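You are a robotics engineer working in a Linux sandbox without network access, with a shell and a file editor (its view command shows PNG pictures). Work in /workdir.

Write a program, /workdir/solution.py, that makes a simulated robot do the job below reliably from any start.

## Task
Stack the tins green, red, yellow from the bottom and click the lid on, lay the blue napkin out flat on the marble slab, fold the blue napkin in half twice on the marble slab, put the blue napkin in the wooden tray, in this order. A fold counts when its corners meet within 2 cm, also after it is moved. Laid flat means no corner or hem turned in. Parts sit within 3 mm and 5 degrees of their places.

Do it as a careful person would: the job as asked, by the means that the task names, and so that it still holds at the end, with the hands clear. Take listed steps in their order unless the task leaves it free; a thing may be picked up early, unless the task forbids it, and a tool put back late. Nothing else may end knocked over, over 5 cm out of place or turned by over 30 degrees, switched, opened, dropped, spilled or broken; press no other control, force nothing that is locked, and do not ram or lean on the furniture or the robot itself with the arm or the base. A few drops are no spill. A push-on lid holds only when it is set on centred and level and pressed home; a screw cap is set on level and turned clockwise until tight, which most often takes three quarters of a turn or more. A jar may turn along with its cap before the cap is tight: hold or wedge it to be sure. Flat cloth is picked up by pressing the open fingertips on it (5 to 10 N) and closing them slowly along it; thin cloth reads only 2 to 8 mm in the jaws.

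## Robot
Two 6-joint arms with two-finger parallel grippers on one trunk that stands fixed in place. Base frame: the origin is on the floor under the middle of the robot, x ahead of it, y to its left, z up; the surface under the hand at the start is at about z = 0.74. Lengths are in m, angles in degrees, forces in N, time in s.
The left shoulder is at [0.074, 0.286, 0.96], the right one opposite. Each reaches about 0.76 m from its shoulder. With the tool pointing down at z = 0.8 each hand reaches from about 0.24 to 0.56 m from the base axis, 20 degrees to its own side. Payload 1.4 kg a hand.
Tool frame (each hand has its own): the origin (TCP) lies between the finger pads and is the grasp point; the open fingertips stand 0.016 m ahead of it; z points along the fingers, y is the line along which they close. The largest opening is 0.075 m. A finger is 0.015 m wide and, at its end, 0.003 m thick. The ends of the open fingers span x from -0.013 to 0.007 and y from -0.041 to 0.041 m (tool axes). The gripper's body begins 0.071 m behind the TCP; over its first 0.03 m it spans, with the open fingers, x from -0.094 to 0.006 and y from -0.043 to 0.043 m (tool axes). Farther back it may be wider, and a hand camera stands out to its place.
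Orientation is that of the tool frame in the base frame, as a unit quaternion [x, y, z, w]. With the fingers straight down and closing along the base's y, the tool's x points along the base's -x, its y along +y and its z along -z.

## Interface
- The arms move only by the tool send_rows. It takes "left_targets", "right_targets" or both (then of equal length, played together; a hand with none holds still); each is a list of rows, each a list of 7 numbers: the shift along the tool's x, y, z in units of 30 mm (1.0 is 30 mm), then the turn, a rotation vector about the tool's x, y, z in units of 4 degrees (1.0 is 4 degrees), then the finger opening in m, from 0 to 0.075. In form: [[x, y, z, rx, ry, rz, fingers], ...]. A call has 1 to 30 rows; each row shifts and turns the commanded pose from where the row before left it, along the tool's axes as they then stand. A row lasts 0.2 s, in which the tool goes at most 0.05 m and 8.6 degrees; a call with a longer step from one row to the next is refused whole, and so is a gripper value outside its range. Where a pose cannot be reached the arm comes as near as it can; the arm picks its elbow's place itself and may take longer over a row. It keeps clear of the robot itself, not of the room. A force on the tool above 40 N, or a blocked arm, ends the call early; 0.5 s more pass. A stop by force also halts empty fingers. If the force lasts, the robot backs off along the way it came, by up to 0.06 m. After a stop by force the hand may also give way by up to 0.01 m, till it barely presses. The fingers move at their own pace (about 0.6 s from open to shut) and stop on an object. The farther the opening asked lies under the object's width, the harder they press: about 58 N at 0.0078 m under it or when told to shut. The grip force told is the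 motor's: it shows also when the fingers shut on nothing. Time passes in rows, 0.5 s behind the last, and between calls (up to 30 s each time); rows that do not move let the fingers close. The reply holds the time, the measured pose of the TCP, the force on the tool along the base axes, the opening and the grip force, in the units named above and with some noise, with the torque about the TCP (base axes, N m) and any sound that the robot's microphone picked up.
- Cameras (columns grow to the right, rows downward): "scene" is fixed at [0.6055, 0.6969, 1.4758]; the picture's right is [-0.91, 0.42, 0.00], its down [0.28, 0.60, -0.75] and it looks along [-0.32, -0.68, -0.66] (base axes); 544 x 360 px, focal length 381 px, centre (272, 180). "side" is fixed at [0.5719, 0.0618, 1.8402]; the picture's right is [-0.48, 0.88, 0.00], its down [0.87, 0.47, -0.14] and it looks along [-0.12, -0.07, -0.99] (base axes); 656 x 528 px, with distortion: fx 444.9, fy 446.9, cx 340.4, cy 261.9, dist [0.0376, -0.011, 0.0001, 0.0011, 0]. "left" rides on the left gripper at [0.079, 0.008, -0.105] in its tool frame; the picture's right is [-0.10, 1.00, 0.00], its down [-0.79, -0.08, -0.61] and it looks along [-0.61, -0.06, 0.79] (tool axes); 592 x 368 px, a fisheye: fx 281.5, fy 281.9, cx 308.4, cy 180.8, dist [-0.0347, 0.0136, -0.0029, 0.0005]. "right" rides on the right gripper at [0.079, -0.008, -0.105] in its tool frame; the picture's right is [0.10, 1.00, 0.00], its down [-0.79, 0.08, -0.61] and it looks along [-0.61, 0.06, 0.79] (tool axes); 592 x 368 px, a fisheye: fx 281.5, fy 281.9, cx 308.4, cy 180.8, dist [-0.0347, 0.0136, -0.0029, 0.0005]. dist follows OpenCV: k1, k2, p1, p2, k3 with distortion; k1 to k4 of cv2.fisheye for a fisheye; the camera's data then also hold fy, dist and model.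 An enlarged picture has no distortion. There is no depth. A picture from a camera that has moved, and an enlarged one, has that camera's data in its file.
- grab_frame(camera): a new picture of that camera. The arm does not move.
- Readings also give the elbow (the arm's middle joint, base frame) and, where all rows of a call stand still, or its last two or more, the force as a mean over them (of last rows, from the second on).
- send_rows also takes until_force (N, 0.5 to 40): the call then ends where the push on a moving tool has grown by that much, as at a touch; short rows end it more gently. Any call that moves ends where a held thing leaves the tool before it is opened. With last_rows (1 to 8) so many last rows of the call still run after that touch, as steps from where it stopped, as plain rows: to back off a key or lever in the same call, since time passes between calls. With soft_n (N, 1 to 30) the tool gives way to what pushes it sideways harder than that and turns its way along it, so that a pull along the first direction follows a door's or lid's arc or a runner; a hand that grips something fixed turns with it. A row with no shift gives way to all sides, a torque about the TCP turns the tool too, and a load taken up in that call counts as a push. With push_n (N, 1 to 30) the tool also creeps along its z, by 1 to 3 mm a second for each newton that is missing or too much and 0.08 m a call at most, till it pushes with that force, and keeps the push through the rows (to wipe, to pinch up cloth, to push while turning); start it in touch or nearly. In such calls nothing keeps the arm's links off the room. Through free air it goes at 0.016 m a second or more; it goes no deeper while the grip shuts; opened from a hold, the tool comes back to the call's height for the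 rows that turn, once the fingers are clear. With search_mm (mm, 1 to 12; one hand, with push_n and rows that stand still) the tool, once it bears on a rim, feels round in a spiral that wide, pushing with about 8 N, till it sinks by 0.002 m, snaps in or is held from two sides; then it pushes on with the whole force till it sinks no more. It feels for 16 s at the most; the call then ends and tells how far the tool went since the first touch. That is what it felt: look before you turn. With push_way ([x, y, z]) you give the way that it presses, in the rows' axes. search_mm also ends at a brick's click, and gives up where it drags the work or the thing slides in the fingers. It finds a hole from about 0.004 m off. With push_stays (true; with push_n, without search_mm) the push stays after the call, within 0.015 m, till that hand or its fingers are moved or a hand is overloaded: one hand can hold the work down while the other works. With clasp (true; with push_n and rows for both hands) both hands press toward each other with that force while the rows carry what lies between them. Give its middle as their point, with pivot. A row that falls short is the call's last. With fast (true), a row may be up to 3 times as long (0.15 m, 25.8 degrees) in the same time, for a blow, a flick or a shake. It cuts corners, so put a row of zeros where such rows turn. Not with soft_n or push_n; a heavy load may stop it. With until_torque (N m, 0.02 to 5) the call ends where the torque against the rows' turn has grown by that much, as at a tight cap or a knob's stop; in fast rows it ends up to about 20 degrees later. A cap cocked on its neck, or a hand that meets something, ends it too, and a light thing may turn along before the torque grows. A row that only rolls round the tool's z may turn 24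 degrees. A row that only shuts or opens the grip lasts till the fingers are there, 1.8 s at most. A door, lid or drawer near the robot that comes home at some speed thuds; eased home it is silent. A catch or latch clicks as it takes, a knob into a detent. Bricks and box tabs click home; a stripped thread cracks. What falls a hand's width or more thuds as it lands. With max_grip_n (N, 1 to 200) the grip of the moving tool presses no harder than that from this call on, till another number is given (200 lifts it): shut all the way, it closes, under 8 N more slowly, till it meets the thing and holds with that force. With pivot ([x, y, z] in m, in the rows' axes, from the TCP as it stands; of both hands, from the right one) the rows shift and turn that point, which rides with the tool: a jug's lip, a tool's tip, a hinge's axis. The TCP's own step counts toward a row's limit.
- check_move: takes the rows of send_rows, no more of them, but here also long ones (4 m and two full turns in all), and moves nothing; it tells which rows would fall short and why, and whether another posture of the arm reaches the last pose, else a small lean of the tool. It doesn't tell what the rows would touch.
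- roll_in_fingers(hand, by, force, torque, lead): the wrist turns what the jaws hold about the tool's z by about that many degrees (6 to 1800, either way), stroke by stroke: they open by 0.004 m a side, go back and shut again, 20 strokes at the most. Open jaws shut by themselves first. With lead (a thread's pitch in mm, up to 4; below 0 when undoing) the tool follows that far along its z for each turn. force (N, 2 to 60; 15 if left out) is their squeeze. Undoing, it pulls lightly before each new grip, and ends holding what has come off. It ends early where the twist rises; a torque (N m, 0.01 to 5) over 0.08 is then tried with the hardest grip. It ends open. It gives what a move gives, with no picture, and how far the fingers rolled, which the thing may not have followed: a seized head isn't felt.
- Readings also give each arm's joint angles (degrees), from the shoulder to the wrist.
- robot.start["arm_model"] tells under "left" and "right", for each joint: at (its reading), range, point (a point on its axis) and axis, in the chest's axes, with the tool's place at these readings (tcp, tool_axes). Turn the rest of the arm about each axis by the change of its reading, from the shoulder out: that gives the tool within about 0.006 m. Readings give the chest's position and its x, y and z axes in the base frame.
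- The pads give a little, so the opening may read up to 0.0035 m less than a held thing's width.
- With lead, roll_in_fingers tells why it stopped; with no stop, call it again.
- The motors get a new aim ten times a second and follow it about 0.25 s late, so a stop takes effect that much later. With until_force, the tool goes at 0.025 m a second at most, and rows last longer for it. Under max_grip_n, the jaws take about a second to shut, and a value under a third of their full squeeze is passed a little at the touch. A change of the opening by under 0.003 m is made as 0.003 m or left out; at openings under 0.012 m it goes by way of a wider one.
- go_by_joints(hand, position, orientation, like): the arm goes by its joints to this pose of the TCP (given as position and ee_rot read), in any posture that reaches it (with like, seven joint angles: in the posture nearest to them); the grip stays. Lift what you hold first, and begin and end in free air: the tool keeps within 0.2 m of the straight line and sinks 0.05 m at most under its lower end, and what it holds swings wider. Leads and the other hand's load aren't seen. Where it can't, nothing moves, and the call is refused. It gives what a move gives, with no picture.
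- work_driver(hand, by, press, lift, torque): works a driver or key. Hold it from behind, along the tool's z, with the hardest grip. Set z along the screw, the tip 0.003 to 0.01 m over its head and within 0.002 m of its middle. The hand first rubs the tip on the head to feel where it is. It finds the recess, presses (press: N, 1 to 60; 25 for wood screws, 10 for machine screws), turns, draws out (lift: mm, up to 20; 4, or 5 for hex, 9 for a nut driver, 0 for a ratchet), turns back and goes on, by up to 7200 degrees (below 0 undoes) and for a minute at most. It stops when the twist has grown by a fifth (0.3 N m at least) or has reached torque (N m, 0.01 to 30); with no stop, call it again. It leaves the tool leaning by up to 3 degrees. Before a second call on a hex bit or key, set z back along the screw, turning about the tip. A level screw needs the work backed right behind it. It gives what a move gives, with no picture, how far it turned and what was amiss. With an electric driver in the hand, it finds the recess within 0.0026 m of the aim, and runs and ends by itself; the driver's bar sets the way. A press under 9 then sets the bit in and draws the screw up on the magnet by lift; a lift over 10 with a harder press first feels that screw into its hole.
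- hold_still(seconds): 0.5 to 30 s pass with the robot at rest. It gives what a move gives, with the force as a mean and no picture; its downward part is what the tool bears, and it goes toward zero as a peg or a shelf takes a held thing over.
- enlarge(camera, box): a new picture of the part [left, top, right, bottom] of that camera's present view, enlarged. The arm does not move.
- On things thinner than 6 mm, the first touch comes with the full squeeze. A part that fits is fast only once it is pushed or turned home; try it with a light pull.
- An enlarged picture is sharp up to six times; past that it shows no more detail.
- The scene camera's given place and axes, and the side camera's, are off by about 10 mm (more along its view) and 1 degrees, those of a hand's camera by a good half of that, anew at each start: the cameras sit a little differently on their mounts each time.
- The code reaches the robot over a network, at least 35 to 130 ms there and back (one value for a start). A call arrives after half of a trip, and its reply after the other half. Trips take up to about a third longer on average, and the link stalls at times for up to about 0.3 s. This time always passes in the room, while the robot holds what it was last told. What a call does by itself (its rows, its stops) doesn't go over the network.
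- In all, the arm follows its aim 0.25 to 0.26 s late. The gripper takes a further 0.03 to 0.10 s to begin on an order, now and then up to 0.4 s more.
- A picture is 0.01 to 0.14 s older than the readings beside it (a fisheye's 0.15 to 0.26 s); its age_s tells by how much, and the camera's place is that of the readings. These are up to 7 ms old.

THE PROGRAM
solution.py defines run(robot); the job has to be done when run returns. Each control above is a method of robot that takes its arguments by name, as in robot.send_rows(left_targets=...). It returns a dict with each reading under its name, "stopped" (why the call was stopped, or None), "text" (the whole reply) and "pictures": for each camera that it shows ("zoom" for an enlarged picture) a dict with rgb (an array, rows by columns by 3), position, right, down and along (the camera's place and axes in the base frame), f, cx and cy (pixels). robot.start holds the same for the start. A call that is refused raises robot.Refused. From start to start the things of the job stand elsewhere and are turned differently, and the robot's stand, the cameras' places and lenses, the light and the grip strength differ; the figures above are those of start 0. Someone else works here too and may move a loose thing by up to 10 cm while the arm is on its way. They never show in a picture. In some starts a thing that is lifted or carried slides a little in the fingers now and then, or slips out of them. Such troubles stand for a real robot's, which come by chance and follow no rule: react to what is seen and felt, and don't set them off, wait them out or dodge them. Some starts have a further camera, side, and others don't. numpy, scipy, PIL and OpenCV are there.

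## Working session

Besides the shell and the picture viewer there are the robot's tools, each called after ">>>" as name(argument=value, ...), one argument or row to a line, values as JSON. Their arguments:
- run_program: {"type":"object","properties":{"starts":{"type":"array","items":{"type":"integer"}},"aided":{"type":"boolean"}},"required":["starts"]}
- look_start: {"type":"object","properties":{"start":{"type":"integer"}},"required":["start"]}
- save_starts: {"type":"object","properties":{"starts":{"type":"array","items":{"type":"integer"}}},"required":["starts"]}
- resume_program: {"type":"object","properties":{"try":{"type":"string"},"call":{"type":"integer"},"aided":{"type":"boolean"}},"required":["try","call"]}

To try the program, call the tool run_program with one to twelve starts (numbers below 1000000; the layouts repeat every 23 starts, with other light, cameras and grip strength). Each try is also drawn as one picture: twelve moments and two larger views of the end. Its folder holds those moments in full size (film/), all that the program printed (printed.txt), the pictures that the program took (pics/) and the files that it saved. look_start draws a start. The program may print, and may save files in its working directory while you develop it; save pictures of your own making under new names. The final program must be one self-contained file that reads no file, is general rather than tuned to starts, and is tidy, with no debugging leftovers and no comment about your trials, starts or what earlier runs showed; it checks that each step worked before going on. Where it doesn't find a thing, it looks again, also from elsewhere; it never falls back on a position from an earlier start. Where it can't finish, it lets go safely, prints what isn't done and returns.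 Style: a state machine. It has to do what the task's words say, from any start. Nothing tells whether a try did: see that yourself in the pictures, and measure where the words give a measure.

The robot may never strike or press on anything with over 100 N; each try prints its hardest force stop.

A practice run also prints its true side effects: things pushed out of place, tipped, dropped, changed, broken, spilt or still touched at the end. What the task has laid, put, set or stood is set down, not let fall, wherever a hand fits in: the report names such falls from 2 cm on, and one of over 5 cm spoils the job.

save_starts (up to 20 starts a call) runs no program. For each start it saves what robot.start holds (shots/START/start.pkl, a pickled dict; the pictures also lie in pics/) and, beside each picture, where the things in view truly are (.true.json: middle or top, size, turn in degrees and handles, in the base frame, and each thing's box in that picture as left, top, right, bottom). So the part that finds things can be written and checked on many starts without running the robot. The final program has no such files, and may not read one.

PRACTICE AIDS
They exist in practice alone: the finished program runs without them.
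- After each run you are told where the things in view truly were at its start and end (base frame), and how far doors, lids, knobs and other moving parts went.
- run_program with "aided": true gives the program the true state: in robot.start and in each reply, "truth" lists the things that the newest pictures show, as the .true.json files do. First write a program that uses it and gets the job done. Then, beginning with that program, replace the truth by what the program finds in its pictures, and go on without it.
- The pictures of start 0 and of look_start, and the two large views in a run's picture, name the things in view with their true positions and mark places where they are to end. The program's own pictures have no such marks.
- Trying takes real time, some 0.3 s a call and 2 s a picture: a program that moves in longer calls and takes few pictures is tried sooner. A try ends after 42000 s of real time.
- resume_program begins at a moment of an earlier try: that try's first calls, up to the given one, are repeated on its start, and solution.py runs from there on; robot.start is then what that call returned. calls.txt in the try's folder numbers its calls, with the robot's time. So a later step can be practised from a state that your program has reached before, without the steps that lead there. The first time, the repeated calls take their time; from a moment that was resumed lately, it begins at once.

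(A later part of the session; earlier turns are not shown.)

```bash
cd /workdir && cat src/e_napkin.py src/f_job.py
```

```text
# Ways of a pinched hem, as distance from the edge that it is to meet and height.
Z_FOLD = np.array([[-0.035, 0.305], [0, 0.285], [0.06, 0.255], [0.12, 0.2], [0.21, 0.09], [0.15, 0.11], [0.09, 0.085], [0.04, 0.025]])
FLIP_FOLD = np.array([[0.27, 0.04], [0.235, 0.085], [0.17, 0.125], [0.105, 0.085], [0.068, 0.045], [0.044, 0.025]])


def within_reach(middle, sides, reach):
    """Draws a point between the hands towards the robot till neither hand is farther than reach from its arm's foot."""
    limits = [arm.chain.foot[0] + np.sqrt(reach ** 2 - (middle + side - arm.chain.foot)[1] ** 2) for arm, side in sides.items()]
    return np.r_[min(middle[0], *limits), middle[1:]]


class Napkin:
    """The napkin: how it lies, and how it is spread, folded and put away."""

    def __init__(self, rig):
        self.rig, self.hands = rig, ClothHands(rig)
        self.cloth, self.tray = None, None

    @property
    def bench(self):
        """The near middle of the free place, in reach of both arms, where the napkin is spread."""
        x, y, z = self.rig.slab.centre
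        return np.array([max(x - 0.12, 0.31), min(y - 0.01, 0.02), z])

    # ------------------------------------------------------------ looking

    def ground(self, centre, reach):
        plan = Plan(centre, reach, 0.001)
        plan.points = self.rig.on_surface(plan.points)
        return plan

    def observe(self, centre, radius=0.21):
        """Looks with a free hand till all of the napkin has been seen, but for the end that the other may hold."""
        rig, holders, views = self.rig, self.hands.holders, []
        arm = rig.other(holders[0]) if holders else rig.nearer(centre)
        if not holders:
            rig.rest(rig.other(arm))
        hidden = disc(centre, radius)
        while len(hidden) > 3 and len(views) < 4:
            views.append(rig.go_look(arm, rig.on_surface(np.r_[hidden, ring(centre, radius)])))
            self.cloth = Cloth(self.ground(centre, 0.3), views)
            centre, hidden = self.cloth.centre, self.cloth.hidden
            if holders:
                hidden = hidden[hidden[:, 0] < self.cloth.outline[:, 0].min() + 0.1]

    def search(self):
        """Finds the napkin where it was last seen, or else round the slab."""
        slab = self.rig.slab.centre
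        zones = [slab + [0.1, -0.32, 0], slab, self.bench + 0.2 * AHEAD, slab + [0.1, 0.3, 0], slab + [0, -0.55, 0]]
        for zone in zones if self.cloth is None else [self.cloth.centre, *zones]:
            with contextlib.suppress(Setback):
                return self.observe(zone)
        raise Setback("the napkin is nowhere in sight")

    def locate_tray(self):
        """Finds the tray where it was last seen, or else round the slab."""
        rig = self.rig
        zones = [rig.slab.centre + [x, y, 0] for x, y in ((0.1, 0.32), (0.2, 0.3), (0, 0.36), (0.1, -0.32))]
        for zone in zones if self.tray is None else [self.tray.centre, *zones]:
            zone = at_height(zone, rig.table + TRAY_HEIGHT)
            for _ in range(2):
                view = rig.go_look(rig.nearer(zone), disc(zone, 0.19))
                score, tray = find_tray(view, zone)
                if score > 0.55 and view.shows(tray.outline(4)).mean() > 0.8:
                    self.tray = tray
                    return
                zone = tray.centre if score > 0.3 else zone
        raise Setback("the wooden tray is not in sight")

    def drift(self, arm, edges):
        """How far edges of the napkin, each a point and its inward direction, have shifted as a holding hand sees them."""
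        middle = np.mean([point for point, _ in edges], axis=0)
        with contextlib.suppress(Setback):
            cloth = Cloth(self.ground(middle, 0.15), [self.rig.look(arm, ring(middle, 0.11))])
            return sum(cloth.edge_offset(point, inward) * inward for point, inward in edges)
        return np.zeros(3)

    def shows_near_hem(self):
        right, left = self.cloth.near_hem()
        return abs(norm(left - right) - NAPKIN_SIDE) < 0.04 and self.cloth.share > 0.45

    def has_shape(self, depth, width, slack):
        """Whether the napkin is a rectangle of these measures, with all of its corners out."""
        corners = self.cloth.corners()
        sides = np.roll(corners, -1, 0) - corners
        border = (corners + np.linspace(0, 1, 12)[:, None, None] * sides).reshape(-1, 3)
        return np.abs(norm(sides) - [depth, width] * 2).max() < slack and self.cloth.gaps(border).max() < slack

    def lies_flat(self):
        return self.has_shape(0.304, 0.304, 0.014) and self.rig.slab.beyond(self.cloth.outline).max() < 0.005

    def is_halved(self):
        return self.has_shape(0.152, 0.308, 0.025)

    def is_quartered(self):
        return self.has_shape(0.154, 0.154, 0.025)

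    def is_in_tray(self):
        return self.tray is not None and self.tray.beyond(self.cloth.outline).max() < 0

    # ------------------------------------------------------------ spreading

    def corner_bite(self, arm, ranking, offset, side=np.zeros(3)):
        """A bite in the arm's reach about offset from the best ranked point of the outline, on a hem and to one side if possible."""
        cloth = self.cloth
        spokes = cloth.outline - cloth.outline[np.argmax(ranking)]
        costs = (50 * np.abs(norm(spokes) - offset) - cloth.hemness - unit(spokes) @ side
                 + 30 * np.maximum(arm.distance(cloth.outline) - 0.6, 0))
        options = [(costs[i], Bite(cloth.outline[i], cloth.inward[i], 0.7)) for i in np.argsort(costs)[:60:4]]
        return min(options, key=lambda option: option[0] + self.hands.plan_pinches({arm: option[1]})[1])[1]

    def draw_out(self):
        """Lets the napkin hang from one hand and drags it out across the bench, so that a corner trails on the right."""
        rig, spokes = self.rig, self.cloth.outline - self.cloth.centre
        ranking = norm(spokes) - 0.6 * spokes @ AHEAD
        arm = rig.nearer(self.cloth.outline[ranking.argmax()] - 0.1 * LEFT)
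        rig.rest(rig.other(arm))
        end = self.bench + [0.08, 0.13, 0.025]
        start = at_height(end - 0.6 * LEFT, rig.table + 0.42)
        start[1] = max(start[1], arm.chain.foot[1] - 0.57)
        self.hands.pinch({arm: self.corner_bite(arm, ranking, 0.04)})
        self.hands.carry({arm: [arm.tip + 0.15 * UP, *drape(start, end)]})
        self.hands.release([arm])
        self.observe(end - 0.17 * LEFT)

    def lay_away(self, span, depth, twist=0.0):
        """Lets the napkin hang between the hands and drags it away from the robot; the hand that has held longer lets go."""
        rig = self.rig
        sides = {rig.left: span / 2 * LEFT, rig.right: -span / 2 * LEFT}
        end = within_reach(self.bench + 1.1 * depth * AHEAD + 0.045 * UP, sides, 0.7)
        way = drape(self.bench + depth * UP, end)
        self.hands.carry({arm: [arm.tip + 0.12 * UP, *way + side] for arm, side in sides.items()}, twist)
        self.hands.release(self.hands.holders[:1])
        self.observe(end - 0.6 * depth * AHEAD)

    def stretch(self, offset):
        """Takes the drawn-out napkin by both ends, the right one offset from its corner, and lays it away."""
        left, right = self.rig.arms
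        ranking = self.cloth.outline @ LEFT
        self.hands.pinch({left: self.corner_bite(left, ranking, 0.02), right: self.corner_bite(right, -ranking, offset)})
        self.lay_away(norm(left.tip - right.tip), 0.26)

    def change_grip(self):
        """Takes the trailing corner with the free hand and lays the napkin away again."""
        holder = self.hands.holders[0]
        arm = self.rig.other(holder)
        side = np.sign(arm.chain.foot[1]) * LEFT
        self.hands.pinch({arm: self.corner_bite(arm, self.cloth.outline @ (0.35 * side - AHEAD), 0.045, side)})
        self.lay_away(norm(arm.tip - holder.tip) + 0.01, 0.31)

    def let_go(self):
        """Lets go of the far corner and looks at the whole napkin."""
        self.hands.release(self.hands.holders)
        self.observe(self.cloth.centre)

    def put_down(self):
        """Lowers whatever the hands still hold onto the bench and lets go."""
        hands = self.hands
        hands.holders = [arm for arm in hands.holders if hands.holds_cloth(arm)]
        if hands.holders:
            try:
                middle = np.mean([arm.tip for arm in hands.holders], axis=0)
                if middle[2] > self.bench[2] + 0.07:
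                    for arm in set(self.rig.arms) - set(hands.holders):
                        self.rig.rest(arm)
                    hands.carry({arm: [arm.tip - middle + self.bench + [0.12, 0, 0.04]] for arm in hands.holders})
            finally:
                hands.release(hands.holders)

    # ------------------------------------------------------------ laying flat and folding

    def take_near_hem(self, goal):
        """Pinches the near hem with both hands; returns their offsets from its middle once it runs across, and the twist to that."""
        rig = self.rig
        right, left = self.cloth.near_hem()
        along = unit(level(left - right))
        inward, twist = np.cross(along, UP), np.pi / 2 - bearing(along)
        plans = []
        for insets in itertools.product((0.045, 0.06, 0.075), repeat=2):
            bites = {rig.left: Bite(left - insets[0] * along, inward), rig.right: Bite(right + insets[1] * along, inward)}
            sides = {arm: (bite.edge - (left + right) / 2) @ along * LEFT for arm, bite in bites.items()}
            goals = {arm: (goal + side, twist) for arm, side in sides.items()}
            plans.append((self.hands.plan_pinches(bites, goals)[1] + 10 * sum(insets), bites, goals, sides))
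        _, bites, goals, sides = min(plans, key=lambda plan: plan[0])
        self.hands.pinch(bites, goals)
        return sides, twist

    def turn_round(self):
        """Takes the near hem and lays the napkin away, so that its other hem trails."""
        sides, twist = self.take_near_hem(self.bench)
        self.lay_away(np.ptp([side[1] for side in sides.values()]), 0.31, twist)

    def lay_flat(self):
        """Lets the napkin hang by its near hem over the far side of the slab and draws it out towards the robot."""
        slab = self.rig.slab.centre
        end = slab - (NAPKIN_SIDE / 2 - 0.03) * AHEAD + 0.028 * UP
        end[0] = max(end[0], 0.26)
        sides, twist = self.take_near_hem(end)
        way = drape(within_reach(slab + 0.22 * AHEAD + 0.30 * UP, sides, 0.74), end, 1.7)
        self.hands.carry({arm: [arm.tip + 0.14 * UP, *way + side] for arm, side in sides.items()}, twist, 0.9, 0.02)
        self.hands.release(sides)
        self.observe(slab, 0.23)

    def fold_once(self):
        """Lets the napkin hang by its near hem, lays the lower half away from the robot and the upper half back over it."""
        hem = self.rig.slab.centre - 0.12 * AHEAD
        hem[0] = max(hem[0], 0.27)
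        sides, twist = self.take_near_hem(hem)
        way = hem + Z_FOLD @ [AHEAD, UP]
        self.hands.carry({arm: [arm.tip + [0.06, 0, 0.14], *way + side] for arm, side in sides.items()}, twist, 0.7, 0.02,
                         lambda arm: self.drift(arm, [(hem + sides[arm], AHEAD)]))
        self.hands.release(sides)
        self.observe(hem + NAPKIN_SIDE / 4 * AHEAD, 0.2)

    def fold_twice(self):
        """Turns the left end of the halved napkin over onto the right one."""
        rig = self.rig
        near_right, far_right, far_left, near_left = self.cloth.corners()
        start, goal = near_left + 0.06 * unit(far_left - near_left), near_right + 0.06 * unit(far_right - near_right)
        back = unit(start - goal)
        bite = Bite(start, -back, depth=0.032)
        for arm in rig.arms:
            rig.rest(arm)
        arm = min(rig.arms, key=lambda arm: self.hands.plan_pinches({arm: bite})[1] + 5 * arm.distance(goal))
        edges = [(goal, back), (near_right + 0.04 * back, np.cross(back, UP))]
        self.hands.pinch({arm: bite})
        self.hands.carry({arm: goal + FLIP_FOLD @ [back, UP]}, 0.0, 0.7, 0.02, lambda arm: self.drift(arm, edges))
        self.hands.release([arm])
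        self.observe((near_right + far_right) / 2 + NAPKIN_SIDE / 4 * back, 0.14)

    def put_away(self):
        """Takes the packet by the edge that faces the tray and draws it in over the rim."""
        rig, tray = self.rig, self.tray
        onward = max(tray.outward(np.arange(4)), key=lambda out: out @ (tray.centre - rig.slab.centre))
        corners = self.cloth.corners()
        edge = max((corners + np.roll(corners, 1, 0)) / 2, key=lambda middle: middle @ onward)
        bite, arm = Bite(edge, unit(corners.mean(0) - edge), depth=0.034), rig.nearer(tray.centre)
        end = at_height(tray.centre + (norm(corners.mean(0) - edge) - bite.depth) * onward, rig.table + TRAY_FLOOR + 0.025)
        twist = wrap(bearing(onward) - bearing(-bite.inward))
        rig.rest(rig.other(arm))
        self.hands.pinch({arm: bite}, {arm: (end, twist)})
        way = end + np.array([[-0.24, 0.025], [-0.15, 0.04], [-0.05, 0.04], [0, 0]]) @ [onward, UP]
        way = way[(way - arm.tip) @ onward >= min((end - arm.tip) @ onward, 0)]
        self.hands.carry({arm: [arm.tip + 0.03 * UP + 0.01 * onward, *way]}, twist, 0.7, 0.015)
        self.hands.release([arm])
        self.observe(tray.centre, 0.16)


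# ---------------------------------------------------------------- the job

class Job:
    """The state machine: each state is a method that returns the name of the next one."""

    def __init__(self, robot):
        self.rig = Rig(robot)
        self.tiffin = Tiffin(self.rig)
        self.napkin = Napkin(self.rig)
        self.state = "calibrate"
        self.folds, self.regrips = None, 0
        self.visits = collections.Counter()

    def calibrate(self):
        self.rig.locate_slab()
        self.rig.calibrate()
        return "find_parts"

    def find_parts(self):
        if self.tiffin.next is None:
            return "find_napkin"
        self.tiffin.survey()
        return "move_part"

    def move_part(self):
        self.tiffin.move_next()
        return "move_part" if self.tiffin.next else "find_napkin"

    def find_napkin(self):
        self.napkin.search()
        return self.next_for_napkin("lay_flat" if self.napkin.shows_near_hem() else "draw_out")

    def next_for_napkin(self, otherwise):
        """The state that follows from how the napkin lies; a fold only counts after the step before it did."""
        napkin, folds, self.folds = self.napkin, self.folds, None
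        if napkin.lies_flat():
            self.folds = 0
            return "fold_once"
        if folds in (0, 1) and napkin.is_halved():
            self.folds = 1
            return "fold_twice"
        if folds in (1, 2) and napkin.is_quartered():
            self.folds = 2
            return "done" if napkin.is_in_tray() else "put_away"
        return otherwise

    def draw_out(self):
        self.napkin.draw_out()
        return "stretch"

    def stretch(self):
        self.napkin.stretch(0.07 if self.visits["stretch"] % 3 else 0.02)
        self.regrips = 0
        return "change_grip"

    def change_grip(self):
        if self.napkin.shows_near_hem() or self.regrips == 2:
            self.napkin.let_go()
            return "lay_flat" if self.napkin.shows_near_hem() else "draw_out"
        self.regrips += 1
        self.napkin.change_grip()
        return "change_grip"

    def lay_flat(self):
        self.napkin.lay_flat()
        return self.next_for_napkin("turn_round" if self.napkin.cloth.share > 0.75 else "draw_out")

    def turn_round(self):
        self.napkin.turn_round()
        self.napkin.let_go()
        return "lay_flat"

    def fold_once(self):
        self.napkin.fold_once()
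        return self.next_for_napkin("lay_flat")

    def fold_twice(self):
        self.napkin.fold_twice()
        return self.next_for_napkin("draw_out")

    def put_away(self):
        self.napkin.locate_tray()
        self.napkin.put_away()
        return self.next_for_napkin("done")

    def make_safe(self):
        self.tiffin.put_back()
        self.napkin.put_down()

    def step(self):
        try:
            self.state = getattr(self, self.state)()
        except (Setback, self.rig.robot.Refused) as setback:
            self.note(setback)
            self.state = {"calibrate": "calibrate", "find_parts": "find_parts", "move_part": "find_parts"}.get(self.state, "find_napkin")
            with contextlib.suppress(Setback, self.rig.robot.Refused):
                self.make_safe()

    def note(self, setback):
        pass

    def run(self):
        while self.state != "done" and self.visits[self.state] < (12 if self.state in ("move_part", "change_grip") else 7):
            self.visits[self.state] += 1
            self.step()


def run(robot):
    Job(robot).run()
```

```bash
cd /workdir && cat src/c_rig.py
```

```text
# ---------------------------------------------------------------- the arms

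# Balls that wrap the hand: x, y, z from the shut fingertips, the share of the opening that adds to y, and the radius.
HAND_BALLS = np.array([[x, side * y, z, side / 2, radius]
                       for x, y, z, radius in [(-0.003, 0.001, -0.012, 0.012), (-0.014, 0.003, -0.042, 0.021),
                                               (-0.015, 0.008, -0.078, 0.025), (-0.07, 0.008, -0.078, 0.025)]
                       for side in (-1, 1)] + [[0.083, 0, -0.128, 0, 0.025], [-0.044, 0, -0.11, 0, 0.05]])
ARM_RADII = np.r_[HAND_BALLS[:, 4], 0.045, 0.045, 0.05, 0.045, 0.045, 0.055, 0.045, 0.045, 0.055]
NO_ARM = np.zeros((len(ARM_RADII), 3))
OPEN_FINGERTIPS = np.array([[0.0064, -0.039, -0.001], [0.0064, 0.039, -0.001]])
FINGER_SHAPE = np.array([[0.009, -0.002, 0.002], [0.009, 0.006, 0.002], [-0.008, -0.002, 0.002],
                         [-0.06, -0.002, -0.085], [0.004, -0.002, -0.085], [0.004, 0.03, -0.085]])
PALM_SHAPE = np.array(list(itertools.product((-0.094, 0.008), (-0.046, 0.046), (-0.08, -0.117))))


def arms_apart(balls, others):
    squares = np.sum(balls ** 2, -1)[..., None] + np.sum(others ** 2, -1)[..., None, :] - 2 * balls @ np.swapaxes(others, -1, -2)
    return (np.sqrt(np.abs(squares)) - ARM_RADII[:, None] - ARM_RADII).min((-1, -2))


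class Arm:
    """One arm: its readings, what it was last told, and how its true pose differs from the read one."""

    # Spreads of the calibrated errors: joint zeros, sag per N m, the camera's mount and the arm's.
    SPREAD = np.r_[np.radians([0.6, 0.6, 0.6, 3, 2.5, 3]), np.radians([0.01, 0.04, 0.04, 0.3, 0.3, 0.3]),
                   [0.008] * 3, np.radians([0.5] * 3), [0.004] * 3, np.radians([0.3, 1.0, 0.1])]
    SAG = np.radians([0, 0.14, 0, 0.35, 0.7, 0])
    PLAY = np.radians(0.12)

    def __init__(self, name, start):
        self.name = name
        chest = pose(np.array(start["chest axes"]).T, start["chest position"])
        self.chain = Chain(start["arm_model"][name], chest)
        self.lens = View(start["pictures"][name])
        self.mount = inverse(self.chain.tool) @ self.lens.frame
        self.errors = np.zeros(len(self.SPREAD))
        self.play = np.zeros(6)
        self.balance = np.ones(3, np.float32)
        self.read(start)
        self.aim = self.angles
        self.jaw = self.opening

    def read(self, reply):
        axes = Rotation.from_quat(reply[self.name + "_ee_rot"]).as_matrix()
        self.angles = self.chain.solve(pose(axes, reply[self.name + "_position"] + TIP_AHEAD * axes[:, 2]))[0]
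        self.opening = float(np.clip(reply[self.name + "_opening"], 0, JAW_OPEN))
        self.squeeze = reply[self.name + "_finger_force"]
        self.force = np.array(reply.get(self.name + "_mean force", reply[self.name + "_wrist_force"]))

    def _bend(self, angles, errors):
        """True minus read joint angles."""
        hand = self.chain.forward(angles) @ np.array([-0.04, 0, -0.12, 1])
        return errors[:6] + (self.SAG + errors[6:12]) * self.chain.torques(angles, hand[..., :3], -10 * UP)

    def _stand(self, errors):
        """How the whole arm is displaced; the readings are about right in the home posture."""
        home = self.chain.forward(self.chain.home + self._bend(self.chain.home, errors))
        return shifted(small_pose(errors[18:]), self.chain.tool[:3, 3]) @ pose(np.eye(3), -home[:3, 3])

    def true_pose(self, angles, errors=None, play=None):
        errors = self.errors if errors is None else errors
        bent = angles + self._bend(angles, errors) + (self.play if play is None else play)
        return self._stand(errors) @ self.chain.forward(bent)

    def camera_in_hand(self, errors=None):
        errors = self.errors if errors is None else errors
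        return self.mount @ small_pose(errors[12:18])

    def solve(self, target):
        """The joint readings at which the hand truly has a pose, and the degrees of room there."""
        angles, room = self.chain.solve(inverse(self._stand(self.errors)) @ target)
        angles = angles - self._bend(angles, self.errors) - self.play
        return angles, np.minimum(self.chain.solve(self.chain.forward(angles))[1], room + 2)

    @property
    def pose(self):
        return self.true_pose(self.angles)

    @property
    def tip(self):
        return self.pose[:3, 3]

    def outward(self, point):
        return bearing(point - self.chain.foot)

    def distance(self, point):
        return norm(level(point - self.chain.foot))

    def balls(self, angles, opening=None):
        """The middles of balls with ARM_RADII that wrap the arm, from the fingertips to the shoulder."""
        points, axes = self.chain.joints(angles)
        shoulder, elbow, knuckle, wrist = np.moveaxis(points[..., 1:5, :], -2, 0)
        motor = wrist - 0.06 * self.chain.signs[4] * axes[..., 4, :]
        limbs = np.stack([motor, wrist, *np.linspace(knuckle, elbow, 4), *np.linspace(elbow, shoulder, 4)[1:]], -2)
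        hand = HAND_BALLS[:, :3] + HAND_BALLS[:, 3:4] * [0, self.opening if opening is None else opening, 0]
        return np.concatenate([apply(self.true_pose(angles), hand), limbs], -2)


class Rig:
    """Both arms with their cameras, and what they have to keep clear of."""

    def __init__(self, robot):
        self.robot = robot
        self.arms = self.left, self.right = [Arm(name, robot.start) for name in HANDS]
        self.slab = None
        self.posts = {"mast": (2 * UP, 0.04)}
        self.sounds = ""
        self.random = np.random.default_rng(0)

    def other(self, arm):
        return self.right if arm is self.left else self.left

    def nearer(self, point):
        return min(self.arms, key=lambda arm: arm.distance(point))

    @property
    def table(self):
        return TABLE_HEIGHT if self.slab is None else self.slab.centre[2] - SLAB_THICKNESS

    def on_surface(self, points):
        return at_height(points, self.table + SLAB_THICKNESS * (self.slab.beyond(level(points)) < 0))

    # ------------------------------------------------------------ keeping clear

    def clearance(self, arm, angles, opening=JAW_OPEN, ignore=(), other_balls=None):
        """The least distance of the arm from the table, the robot and the upright things in posts."""
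        balls, other = arm.balls(angles, opening), self.other(arm)
        others = other.balls(other.angles) if other_balls is None else other_balls
        hand, both_radii = slice(len(HAND_BALLS)), ARM_RADII[:, None] + ARM_RADII
        trunk_edge = arm.chain.foot + [0.11, 0, -0.05]
        gaps = [(balls[..., 4:, 2] - ARM_RADII[4:]).min(-1) - self.table - TRAY_HEIGHT + 0.004,
                arms_apart(balls, others),
                (norm(balls[..., hand, None, :] - balls[..., None, -3:, :]) - both_radii[hand, -3:]).min((-1, -2)) - 0.015,
                (norm(np.maximum(balls - trunk_edge, 0)[..., ::2]) - ARM_RADII)[..., :-3].min(-1)]
        for name, (top, radius) in self.posts.items():
            if name not in ignore:
                beside, above = norm(level(balls - top)) - radius, balls[..., 2] - top[2]
                gaps.append((np.hypot(np.maximum(beside, 0), np.maximum(above, 0)) - ARM_RADII).min(-1))
        return np.min(gaps, axis=0)

    def strain(self, arm, targets, opening, ignore=(), other_balls=None):
        """A cost for poses: small in easy reach, infinite out of reach or too close to something."""
        angles, room = arm.solve(targets)
        clear = self.clearance(arm, angles, opening, ignore, other_balls)
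        cost = np.maximum(12 - room, 0) / 12 + np.maximum(0.025 - clear, 0) / 0.025
        return np.where((room > 2) & (clear > 0.004), cost, np.inf)

    @staticmethod
    def cheapest_route(arm, options, costs, start):
        """Picks one pose from each row of options so that costs and joint travel are least; returns poses and cost."""
        totals, previous, choices = np.zeros(1), arm.solve(start)[0][None], []
        for angles, cost in zip(arm.solve(options)[0], costs):
            ways = totals + 10 * cdist(angles, previous, "sqeuclidean")
            totals, previous = ways.min(1) + cost, angles
            choices.append(ways.argmin(1))
        picks = [totals.argmin()]
        for choice in choices[:0:-1]:
            picks.insert(0, choice[picks[0]])
        return options[np.arange(len(options)), picks], totals.min()

    # ------------------------------------------------------------ moving

    def note(self, reply):
        for arm in self.arms:
            arm.read(reply)
        self.sounds += " ".join(line for line in reply["text"].splitlines() if line.startswith("heard"))

    def wait(self, seconds=0.5):
        self.note(self.robot.hold_still(seconds=seconds))

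    def send(self, tracks, jaws=None):
        """Plays one list of joint aims per arm, a row each."""
        rows = {}
        for arm, track in tracks.items():
            poses = arm.chain.forward(np.array([arm.aim, *track])) @ pose(np.eye(3), -TIP_AHEAD * UP)
            steps = inverse(poses[:-1]) @ poses[1:]
            openings = np.broadcast_to((jaws or {}).get(arm, arm.jaw), len(track))
            rows[arm] = np.c_[steps[:, :3, 3] / 0.03, np.degrees(rotvec_of(steps[:, :3, :3])) / 4, openings]
        for first in range(0, len(track), 30):
            reply = self.robot.send_rows(**{arm.name + "_targets": rows[arm][first:first + 30].tolist() for arm in rows})
            self.note(reply)
            for arm, track in tracks.items():
                arm.aim, arm.jaw = track[:first + 30][-1], rows[arm][:first + 30][-1, 6]
            if reply["stopped"] or "out of reach" in reply["text"]:
                for arm in tracks:
                    arm.aim = arm.angles
                raise Setback(f"the arm was stopped: {reply['stopped'] or 'out of reach'}")

    def swing(self, goals, pace=0.045):
        """Moves arms straight in joint space."""
        count = 1
        while True:
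            tracks = {arm: np.linspace(arm.aim, goal, count + 1) for arm, goal in goals.items()}
            steps = [gap(arm.chain.forward(track[:-1]), arm.chain.forward(track[1:])) for arm, track in tracks.items()]
            excess = max(max(way.max() / pace, angle.max() / 8) for way, angle in steps)
            if excess <= 1:
                return self.send({arm: track[1:] for arm, track in tracks.items()})
            count = int(np.ceil(count * excess))

    def follow(self, routes, pace=0.03):
        """Moves hands together along straight lines through lists of poses; pace is in metres a row."""
        routes = {arm: np.array([arm.true_pose(arm.aim), *route]) for arm, route in routes.items()}
        needs = [np.maximum(way / pace, angle / 7) for way, angle in (gap(r[:-1], r[1:]) for r in routes.values())]
        counts = np.maximum(np.ceil(np.max(needs, axis=0)), 1).astype(int)
        tracks = {}
        for arm, route in routes.items():
            poses = np.concatenate([blend(a, b, np.arange(1, n + 1) / n) for a, b, n in zip(route, route[1:], counts)])
            angles, room = arm.solve(poses)
            if room.min() < -12:
                raise Setback(f"the {arm.name} arm cannot follow its way")
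            tracks[arm] = np.clip(angles, *arm.chain.limits.T)
        self.send(tracks)

    def go(self, arm, target, pace=0.03):
        self.follow({arm: [target]}, pace)

    def travel(self, arm, target, opening=JAW_OPEN):
        """Takes an empty hand to a pose, by a detour if something is in the way."""
        goal, widest = arm.solve(target)[0], max(opening, arm.opening)
        arm.jaw = opening
        need = min(0.025, self.clearance(arm, np.array([arm.angles, goal]), widest).min() - 0.003)
        if self.clearance(arm, np.linspace(arm.angles, goal, 25), widest).min() < need:
            middle = (arm.angles + goal) / 2
            vias = middle + self.random.normal(size=(200, 6)) * np.linspace(0.1, 0.6, 200)[:, None]
            vias, room = arm.chain.solve(arm.chain.forward(vias))
            vias = vias[room > 3]
            ways = np.concatenate([np.linspace(arm.angles, vias, 14), np.linspace(vias, goal, 14)])
            clear = self.clearance(arm, ways, widest).min(0)
            if clear.max() < min(need, 0.003):
                raise Setback(f"no free way for the {arm.name} arm")
            self.swing({arm: vias[np.argmax(np.minimum(clear, need) - 0.002 * norm(vias - middle))]})
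        self.swing({arm: goal})

    def settle(self, targets, within=0.001, tries=8):
        """Nudges the aims until the joints' friction and sag no longer keep the hands off their poses."""
        for _ in range(tries):
            aims = {}
            for arm, target in targets.items():
                way, angle = gap(arm.pose, target)
                if way > within or angle > 1.0:
                    aims[arm] = arm.aim + np.clip(arm.solve(target)[0] - arm.angles, -0.03, 0.03)
            if not aims:
                break
            self.swing(aims)

    def press(self, forces, rows=2):
        """Shifts the aims so that the soft joints add these forces at the fingertips."""
        self.send({arm: np.linspace(arm.aim, arm.aim + arm.chain.torques(arm.angles, arm.tip, force) / JOINT_STIFFNESS, rows + 1)[1:]
                   for arm, force in forces.items()})

    def set_jaws(self, openings):
        self.send({arm: [arm.aim] for arm in openings}, openings)

    def rest_pose(self, arm):
        side = np.sign(arm.chain.foot[1])
        return hand_pose(at_height(arm.chain.foot + 0.27 * heading(0.7 * side), 1.03), 0.7 * side, 0.4)

    def rest(self, arm):
        if gap(arm.pose, self.rest_pose(arm))[0] > 0.03:
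            self.travel(arm, self.rest_pose(arm))

    # ------------------------------------------------------------ looking

    def sight(self, arm, poses, points):
        """Which points the camera would see, past its open fingers and the other arm, from hand poses."""
        cameras = poses @ arm.camera_in_hand()
        local = apply(inverse(cameras), points)
        across, down = np.moveaxis(local[..., :2] / np.maximum(local[..., 2:], 1e-3), -1, 0)
        past_fingers = (down < -0.16 + 0.7 * np.clip(np.abs(across) - 0.35, 0, 0.6)) | ((np.abs(across) < 0.18) & (down < 0.2))
        other = self.other(arm)
        eyes = cameras[..., None, :3, 3]
        balls = other.balls(other.angles) - eyes
        rays = unit(points - eyes)
        along = np.maximum(rays @ np.swapaxes(balls, -1, -2), 0)
        past_arm = (norm(balls)[..., None, :] ** 2 - along ** 2 > ARM_RADII ** 2)[..., 2:].all(-1)
        return past_fingers & past_arm & (np.abs(across) < 1.0) & (down > -1.05)

    def lookouts(self, arm, middle, heights, count=6000):
        """Reachable, clear hand poses around a point, and their joint angles."""
        random = self.random.uniform
        swing = arm.outward(middle) + random(-0.7, 0.7, count)
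        tips = at_height(arm.chain.foot + random(0.15, 0.62, (count, 1)) * heading(swing), self.table + random(*heights, count))
        poses = hand_pose(tips, swing + random(-1.8, 1.8, count), random(0, 0.9, count), swing + random(-1.2, 1.2, count))
        poses = poses[(arm.chain.solve(poses)[1] > 7) & (tips[:, 0] > 0.24) & (np.abs(swing) < 1.2)]
        angles = arm.solve(poses)[0]
        clear = self.clearance(arm, angles) > 0.03
        return poses[clear], angles[clear]

    def go_look(self, arm, points, steepness=1.0, away_from=None):
        """Takes an open hand to where its camera sees the points at about that sine of slope, and returns the view."""
        poses, angles = self.lookouts(arm, points.mean(0), (0.14, 0.45))
        eyes = (poses @ arm.camera_in_hand())[:, :3, 3]
        score = (4 * self.sight(arm, poses, points).mean(1) - 2 * np.abs(unit(eyes[:, None] - points)[..., 2] - steepness).mean(1)
                 - 0.05 * np.abs(angles - arm.angles).max(1))
        if away_from is not None:
            score += 3 * np.minimum(norm(eyes - away_from), 0.2)
        best = np.argsort(-score)[:30]
        direct = self.clearance(arm, np.linspace(arm.angles, angles[best], 12)[2:]).min(0) > 0.025
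        for choice in best[np.argsort(-score[best] - 0.3 * direct)][::10]:
            with contextlib.suppress(Setback):
                self.travel(arm, poses[choice])
                return self.look(arm, points)
        raise Setback(f"the {arm.name} arm cannot get to where it would see")

    def snapshot(self, arm, points):
        """An enlarged picture from a hand's camera that takes in the points, with the robot masked out."""
        self.wait()
        lens = arm.lens
        lens.frame = arm.pose @ arm.camera_in_hand()
        pixels = np.clip(lens.project(points), [60, 0], lens.size - [60, 0])
        low = np.minimum(pixels.min(0), lens.size - 100)
        box = np.r_[low, np.maximum(pixels.max(0), low + [100, 40])]
        view = View(self.robot.enlarge(camera=arm.name, box=[int(v) for v in box])["pictures"]["zoom"])
        view.frame = lens.frame
        view.rgb *= arm.balance
        view.cover(apply(arm.pose, PALM_SHAPE))
        for side in (-1, 1):
            view.cover(apply(arm.pose, (FINGER_SHAPE + [0, arm.opening / 2, 0]) * [1, side, 1]))
        other = self.other(arm)
        for middle, radius in zip(other.balls(other.angles), ARM_RADII):
            view.cover(middle + ring(0, radius) @ turn_onto(UP, middle - view.eye).T)
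        return view

    def register(self, arm, view, spread, doubts):
        """Corrects a view's pose, and the arm's play with it, by the slab's edges; returns those edges."""
        def camera(play):
            return arm.true_pose(arm.angles, play=play) @ arm.camera_in_hand()

        for doubt in doubts:
            edges = slab_edges(view, self.slab, doubt)
            arm.play = least_squares(lambda play: np.r_[edge_misfit(camera(play), edges, self.slab), play / spread],
                                     np.zeros(6), loss="soft_l1", x_scale=0.01).x
            view.frame = camera(arm.play)
        return edges

    def look(self, arm, points):
        arm.play = np.zeros(6)
        view = self.snapshot(arm, points)
        self.register(arm, view, Arm.PLAY, [0.02])
        return view

    # ------------------------------------------------------------ calibrating

    def locate_slab(self):
        """Finds the slab roughly, from the hands' present places or else from others."""
        for swing in (None, 0.0, -0.6, 0.6):
            if swing is not None:
                self.swing({arm: arm.solve(hand_pose(at_height(arm.chain.foot + 0.27 * heading(swing), 1.0), swing, 0.25))[0]
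                            for arm in self.arms})
            cameras = HANDS + ("scene",)
            views = [View(self.robot.grab_frame(camera=name)["pictures"][name]) for name in cameras]
            score, slab = max((find_slab(view) for view in views), key=lambda found: found[0])
            if score > 0.45:
                self.slab = slab
                return
        raise Setback("the marble slab is not in sight")

    def measure_fingertips(self, arm):
        """Holds the open fingers in front of the slab and returns the rays to their tips."""
        poses, angles = self.lookouts(arm, self.slab.centre, (0.12, 0.2))
        eyes = (poses @ arm.camera_in_hand())[:, None, :3, 3]
        rays = unit(apply(poses, OPEN_FINGERTIPS) - eyes)
        behind = eyes + rays * (self.slab.centre[2] - eyes[..., 2:]) / np.minimum(rays[..., 2:], -0.01)
        order = np.argsort(self.slab.beyond(behind).max(1) + 0.02 * np.abs(angles - arm.angles).max(1))
        for choice in order[:40:10]:
            self.travel(arm, poses[choice])
            tips = apply(arm.pose, OPEN_FINGERTIPS)
            view = self.snapshot(arm, apply(arm.pose, ring(0, 0.058)))
            rays = find_fingertips(view, view.project(tips))
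            if rays is not None:
                return rays
        raise Setback(f"the {arm.name} fingertips cannot be made out")

    def sight_slab(self, arm, count=10):
        """Views the slab from postures that differ much; returns joint angles, view and edge rays for each."""
        outline = self.slab.outline(8)
        poses, angles = self.lookouts(arm, self.slab.centre, (0.12, 0.35))
        seen = self.sight(arm, poses, outline).mean(1)
        good = seen >= min(0.6, np.percentile(seen, 90))
        poses, angles, chosen = poses[good], angles[good], [seen[good].argmax()]
        weights = np.array([2, 2, 1.5, 2, 2, 0.7])
        while len(chosen) < count:
            chosen.append(norm((angles[:, None] - angles[chosen]) * weights).min(1).argmax())
        sightings = []
        while chosen:
            nearest = min(chosen, key=lambda i: np.abs(angles[i] - arm.angles).max())
            chosen.remove(nearest)
            self.travel(arm, poses[nearest])
            view = self.snapshot(arm, Square(self.slab.centre, self.slab.yaw, SLAB_SIDE + 0.08).outline(4))
            edges = self.register(arm, view, 0.06, [0.13, 0.05, 0.012])
            arm.play = np.zeros(6)
            if len(set(edges[:, 0])) >= 3:
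                sightings.append((arm.angles, view, edges))
        if len(sightings) < 6:
            raise Setback(f"the {arm.name} camera saw too little of the slab")
        return list(zip(*sightings))

    def calibrate(self):
        """Fits both arms' errors and the slab's place to views of the slab and of the fingertips."""
        angles, views, edges, tips = {}, {}, {}, {}
        for arm in self.arms:
            self.rest(self.other(arm))
            angles[arm], views[arm], edges[arm] = self.sight_slab(arm)
            tips[arm] = self.measure_fingertips(arm)
        spread = np.r_[0.05, 0.05, 0.003, 0.1, Arm.SPREAD, Arm.SPREAD]

        def unpack(values):
            values = values * spread
            slab = Square(self.slab.centre + values[:3], self.slab.yaw + values[3], SLAB_SIDE)
            return slab, dict(zip(self.arms, values[4:].reshape(2, -1)))

        def cameras(arm, errors):
            return arm.true_pose(np.array(angles[arm]), errors[arm]) @ arm.camera_in_hand(errors[arm])

        def misfit(values):
            slab, errors = unpack(values)
            parts = [values]
            for arm in self.arms:
                rays = unit(apply(inverse(arm.camera_in_hand(errors[arm])), OPEN_FINGERTIPS))
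                parts.append((rays - tips[arm]).ravel() / 0.002)
                parts += [edge_misfit(camera, seen, slab) / 2 for camera, seen in zip(cameras(arm, errors), edges[arm])]
            return np.concatenate(parts)

        values = np.zeros(len(spread))
        for doubt in (0.015, 0.006, 0.004):
            values = least_squares(misfit, values, loss="soft_l1", max_nfev=25, ftol=1e-4).x
            slab, errors = unpack(values)
            for arm in self.arms:
                for view, camera in zip(views[arm], cameras(arm, errors)):
                    view.frame = camera
                edges[arm] = [slab_edges(view, slab, doubt) for view in views[arm]]
        if np.median(np.abs(misfit(values))) > 0.7 or min(sum(map(len, edges[arm])) for arm in self.arms) < 500:
            raise Setback("the views of the slab do not agree")
        self.slab = slab
        for arm in self.arms:
            arm.errors = errors[arm]
            arm.balance = arm.balance * white_balance(views[arm], slab)
```

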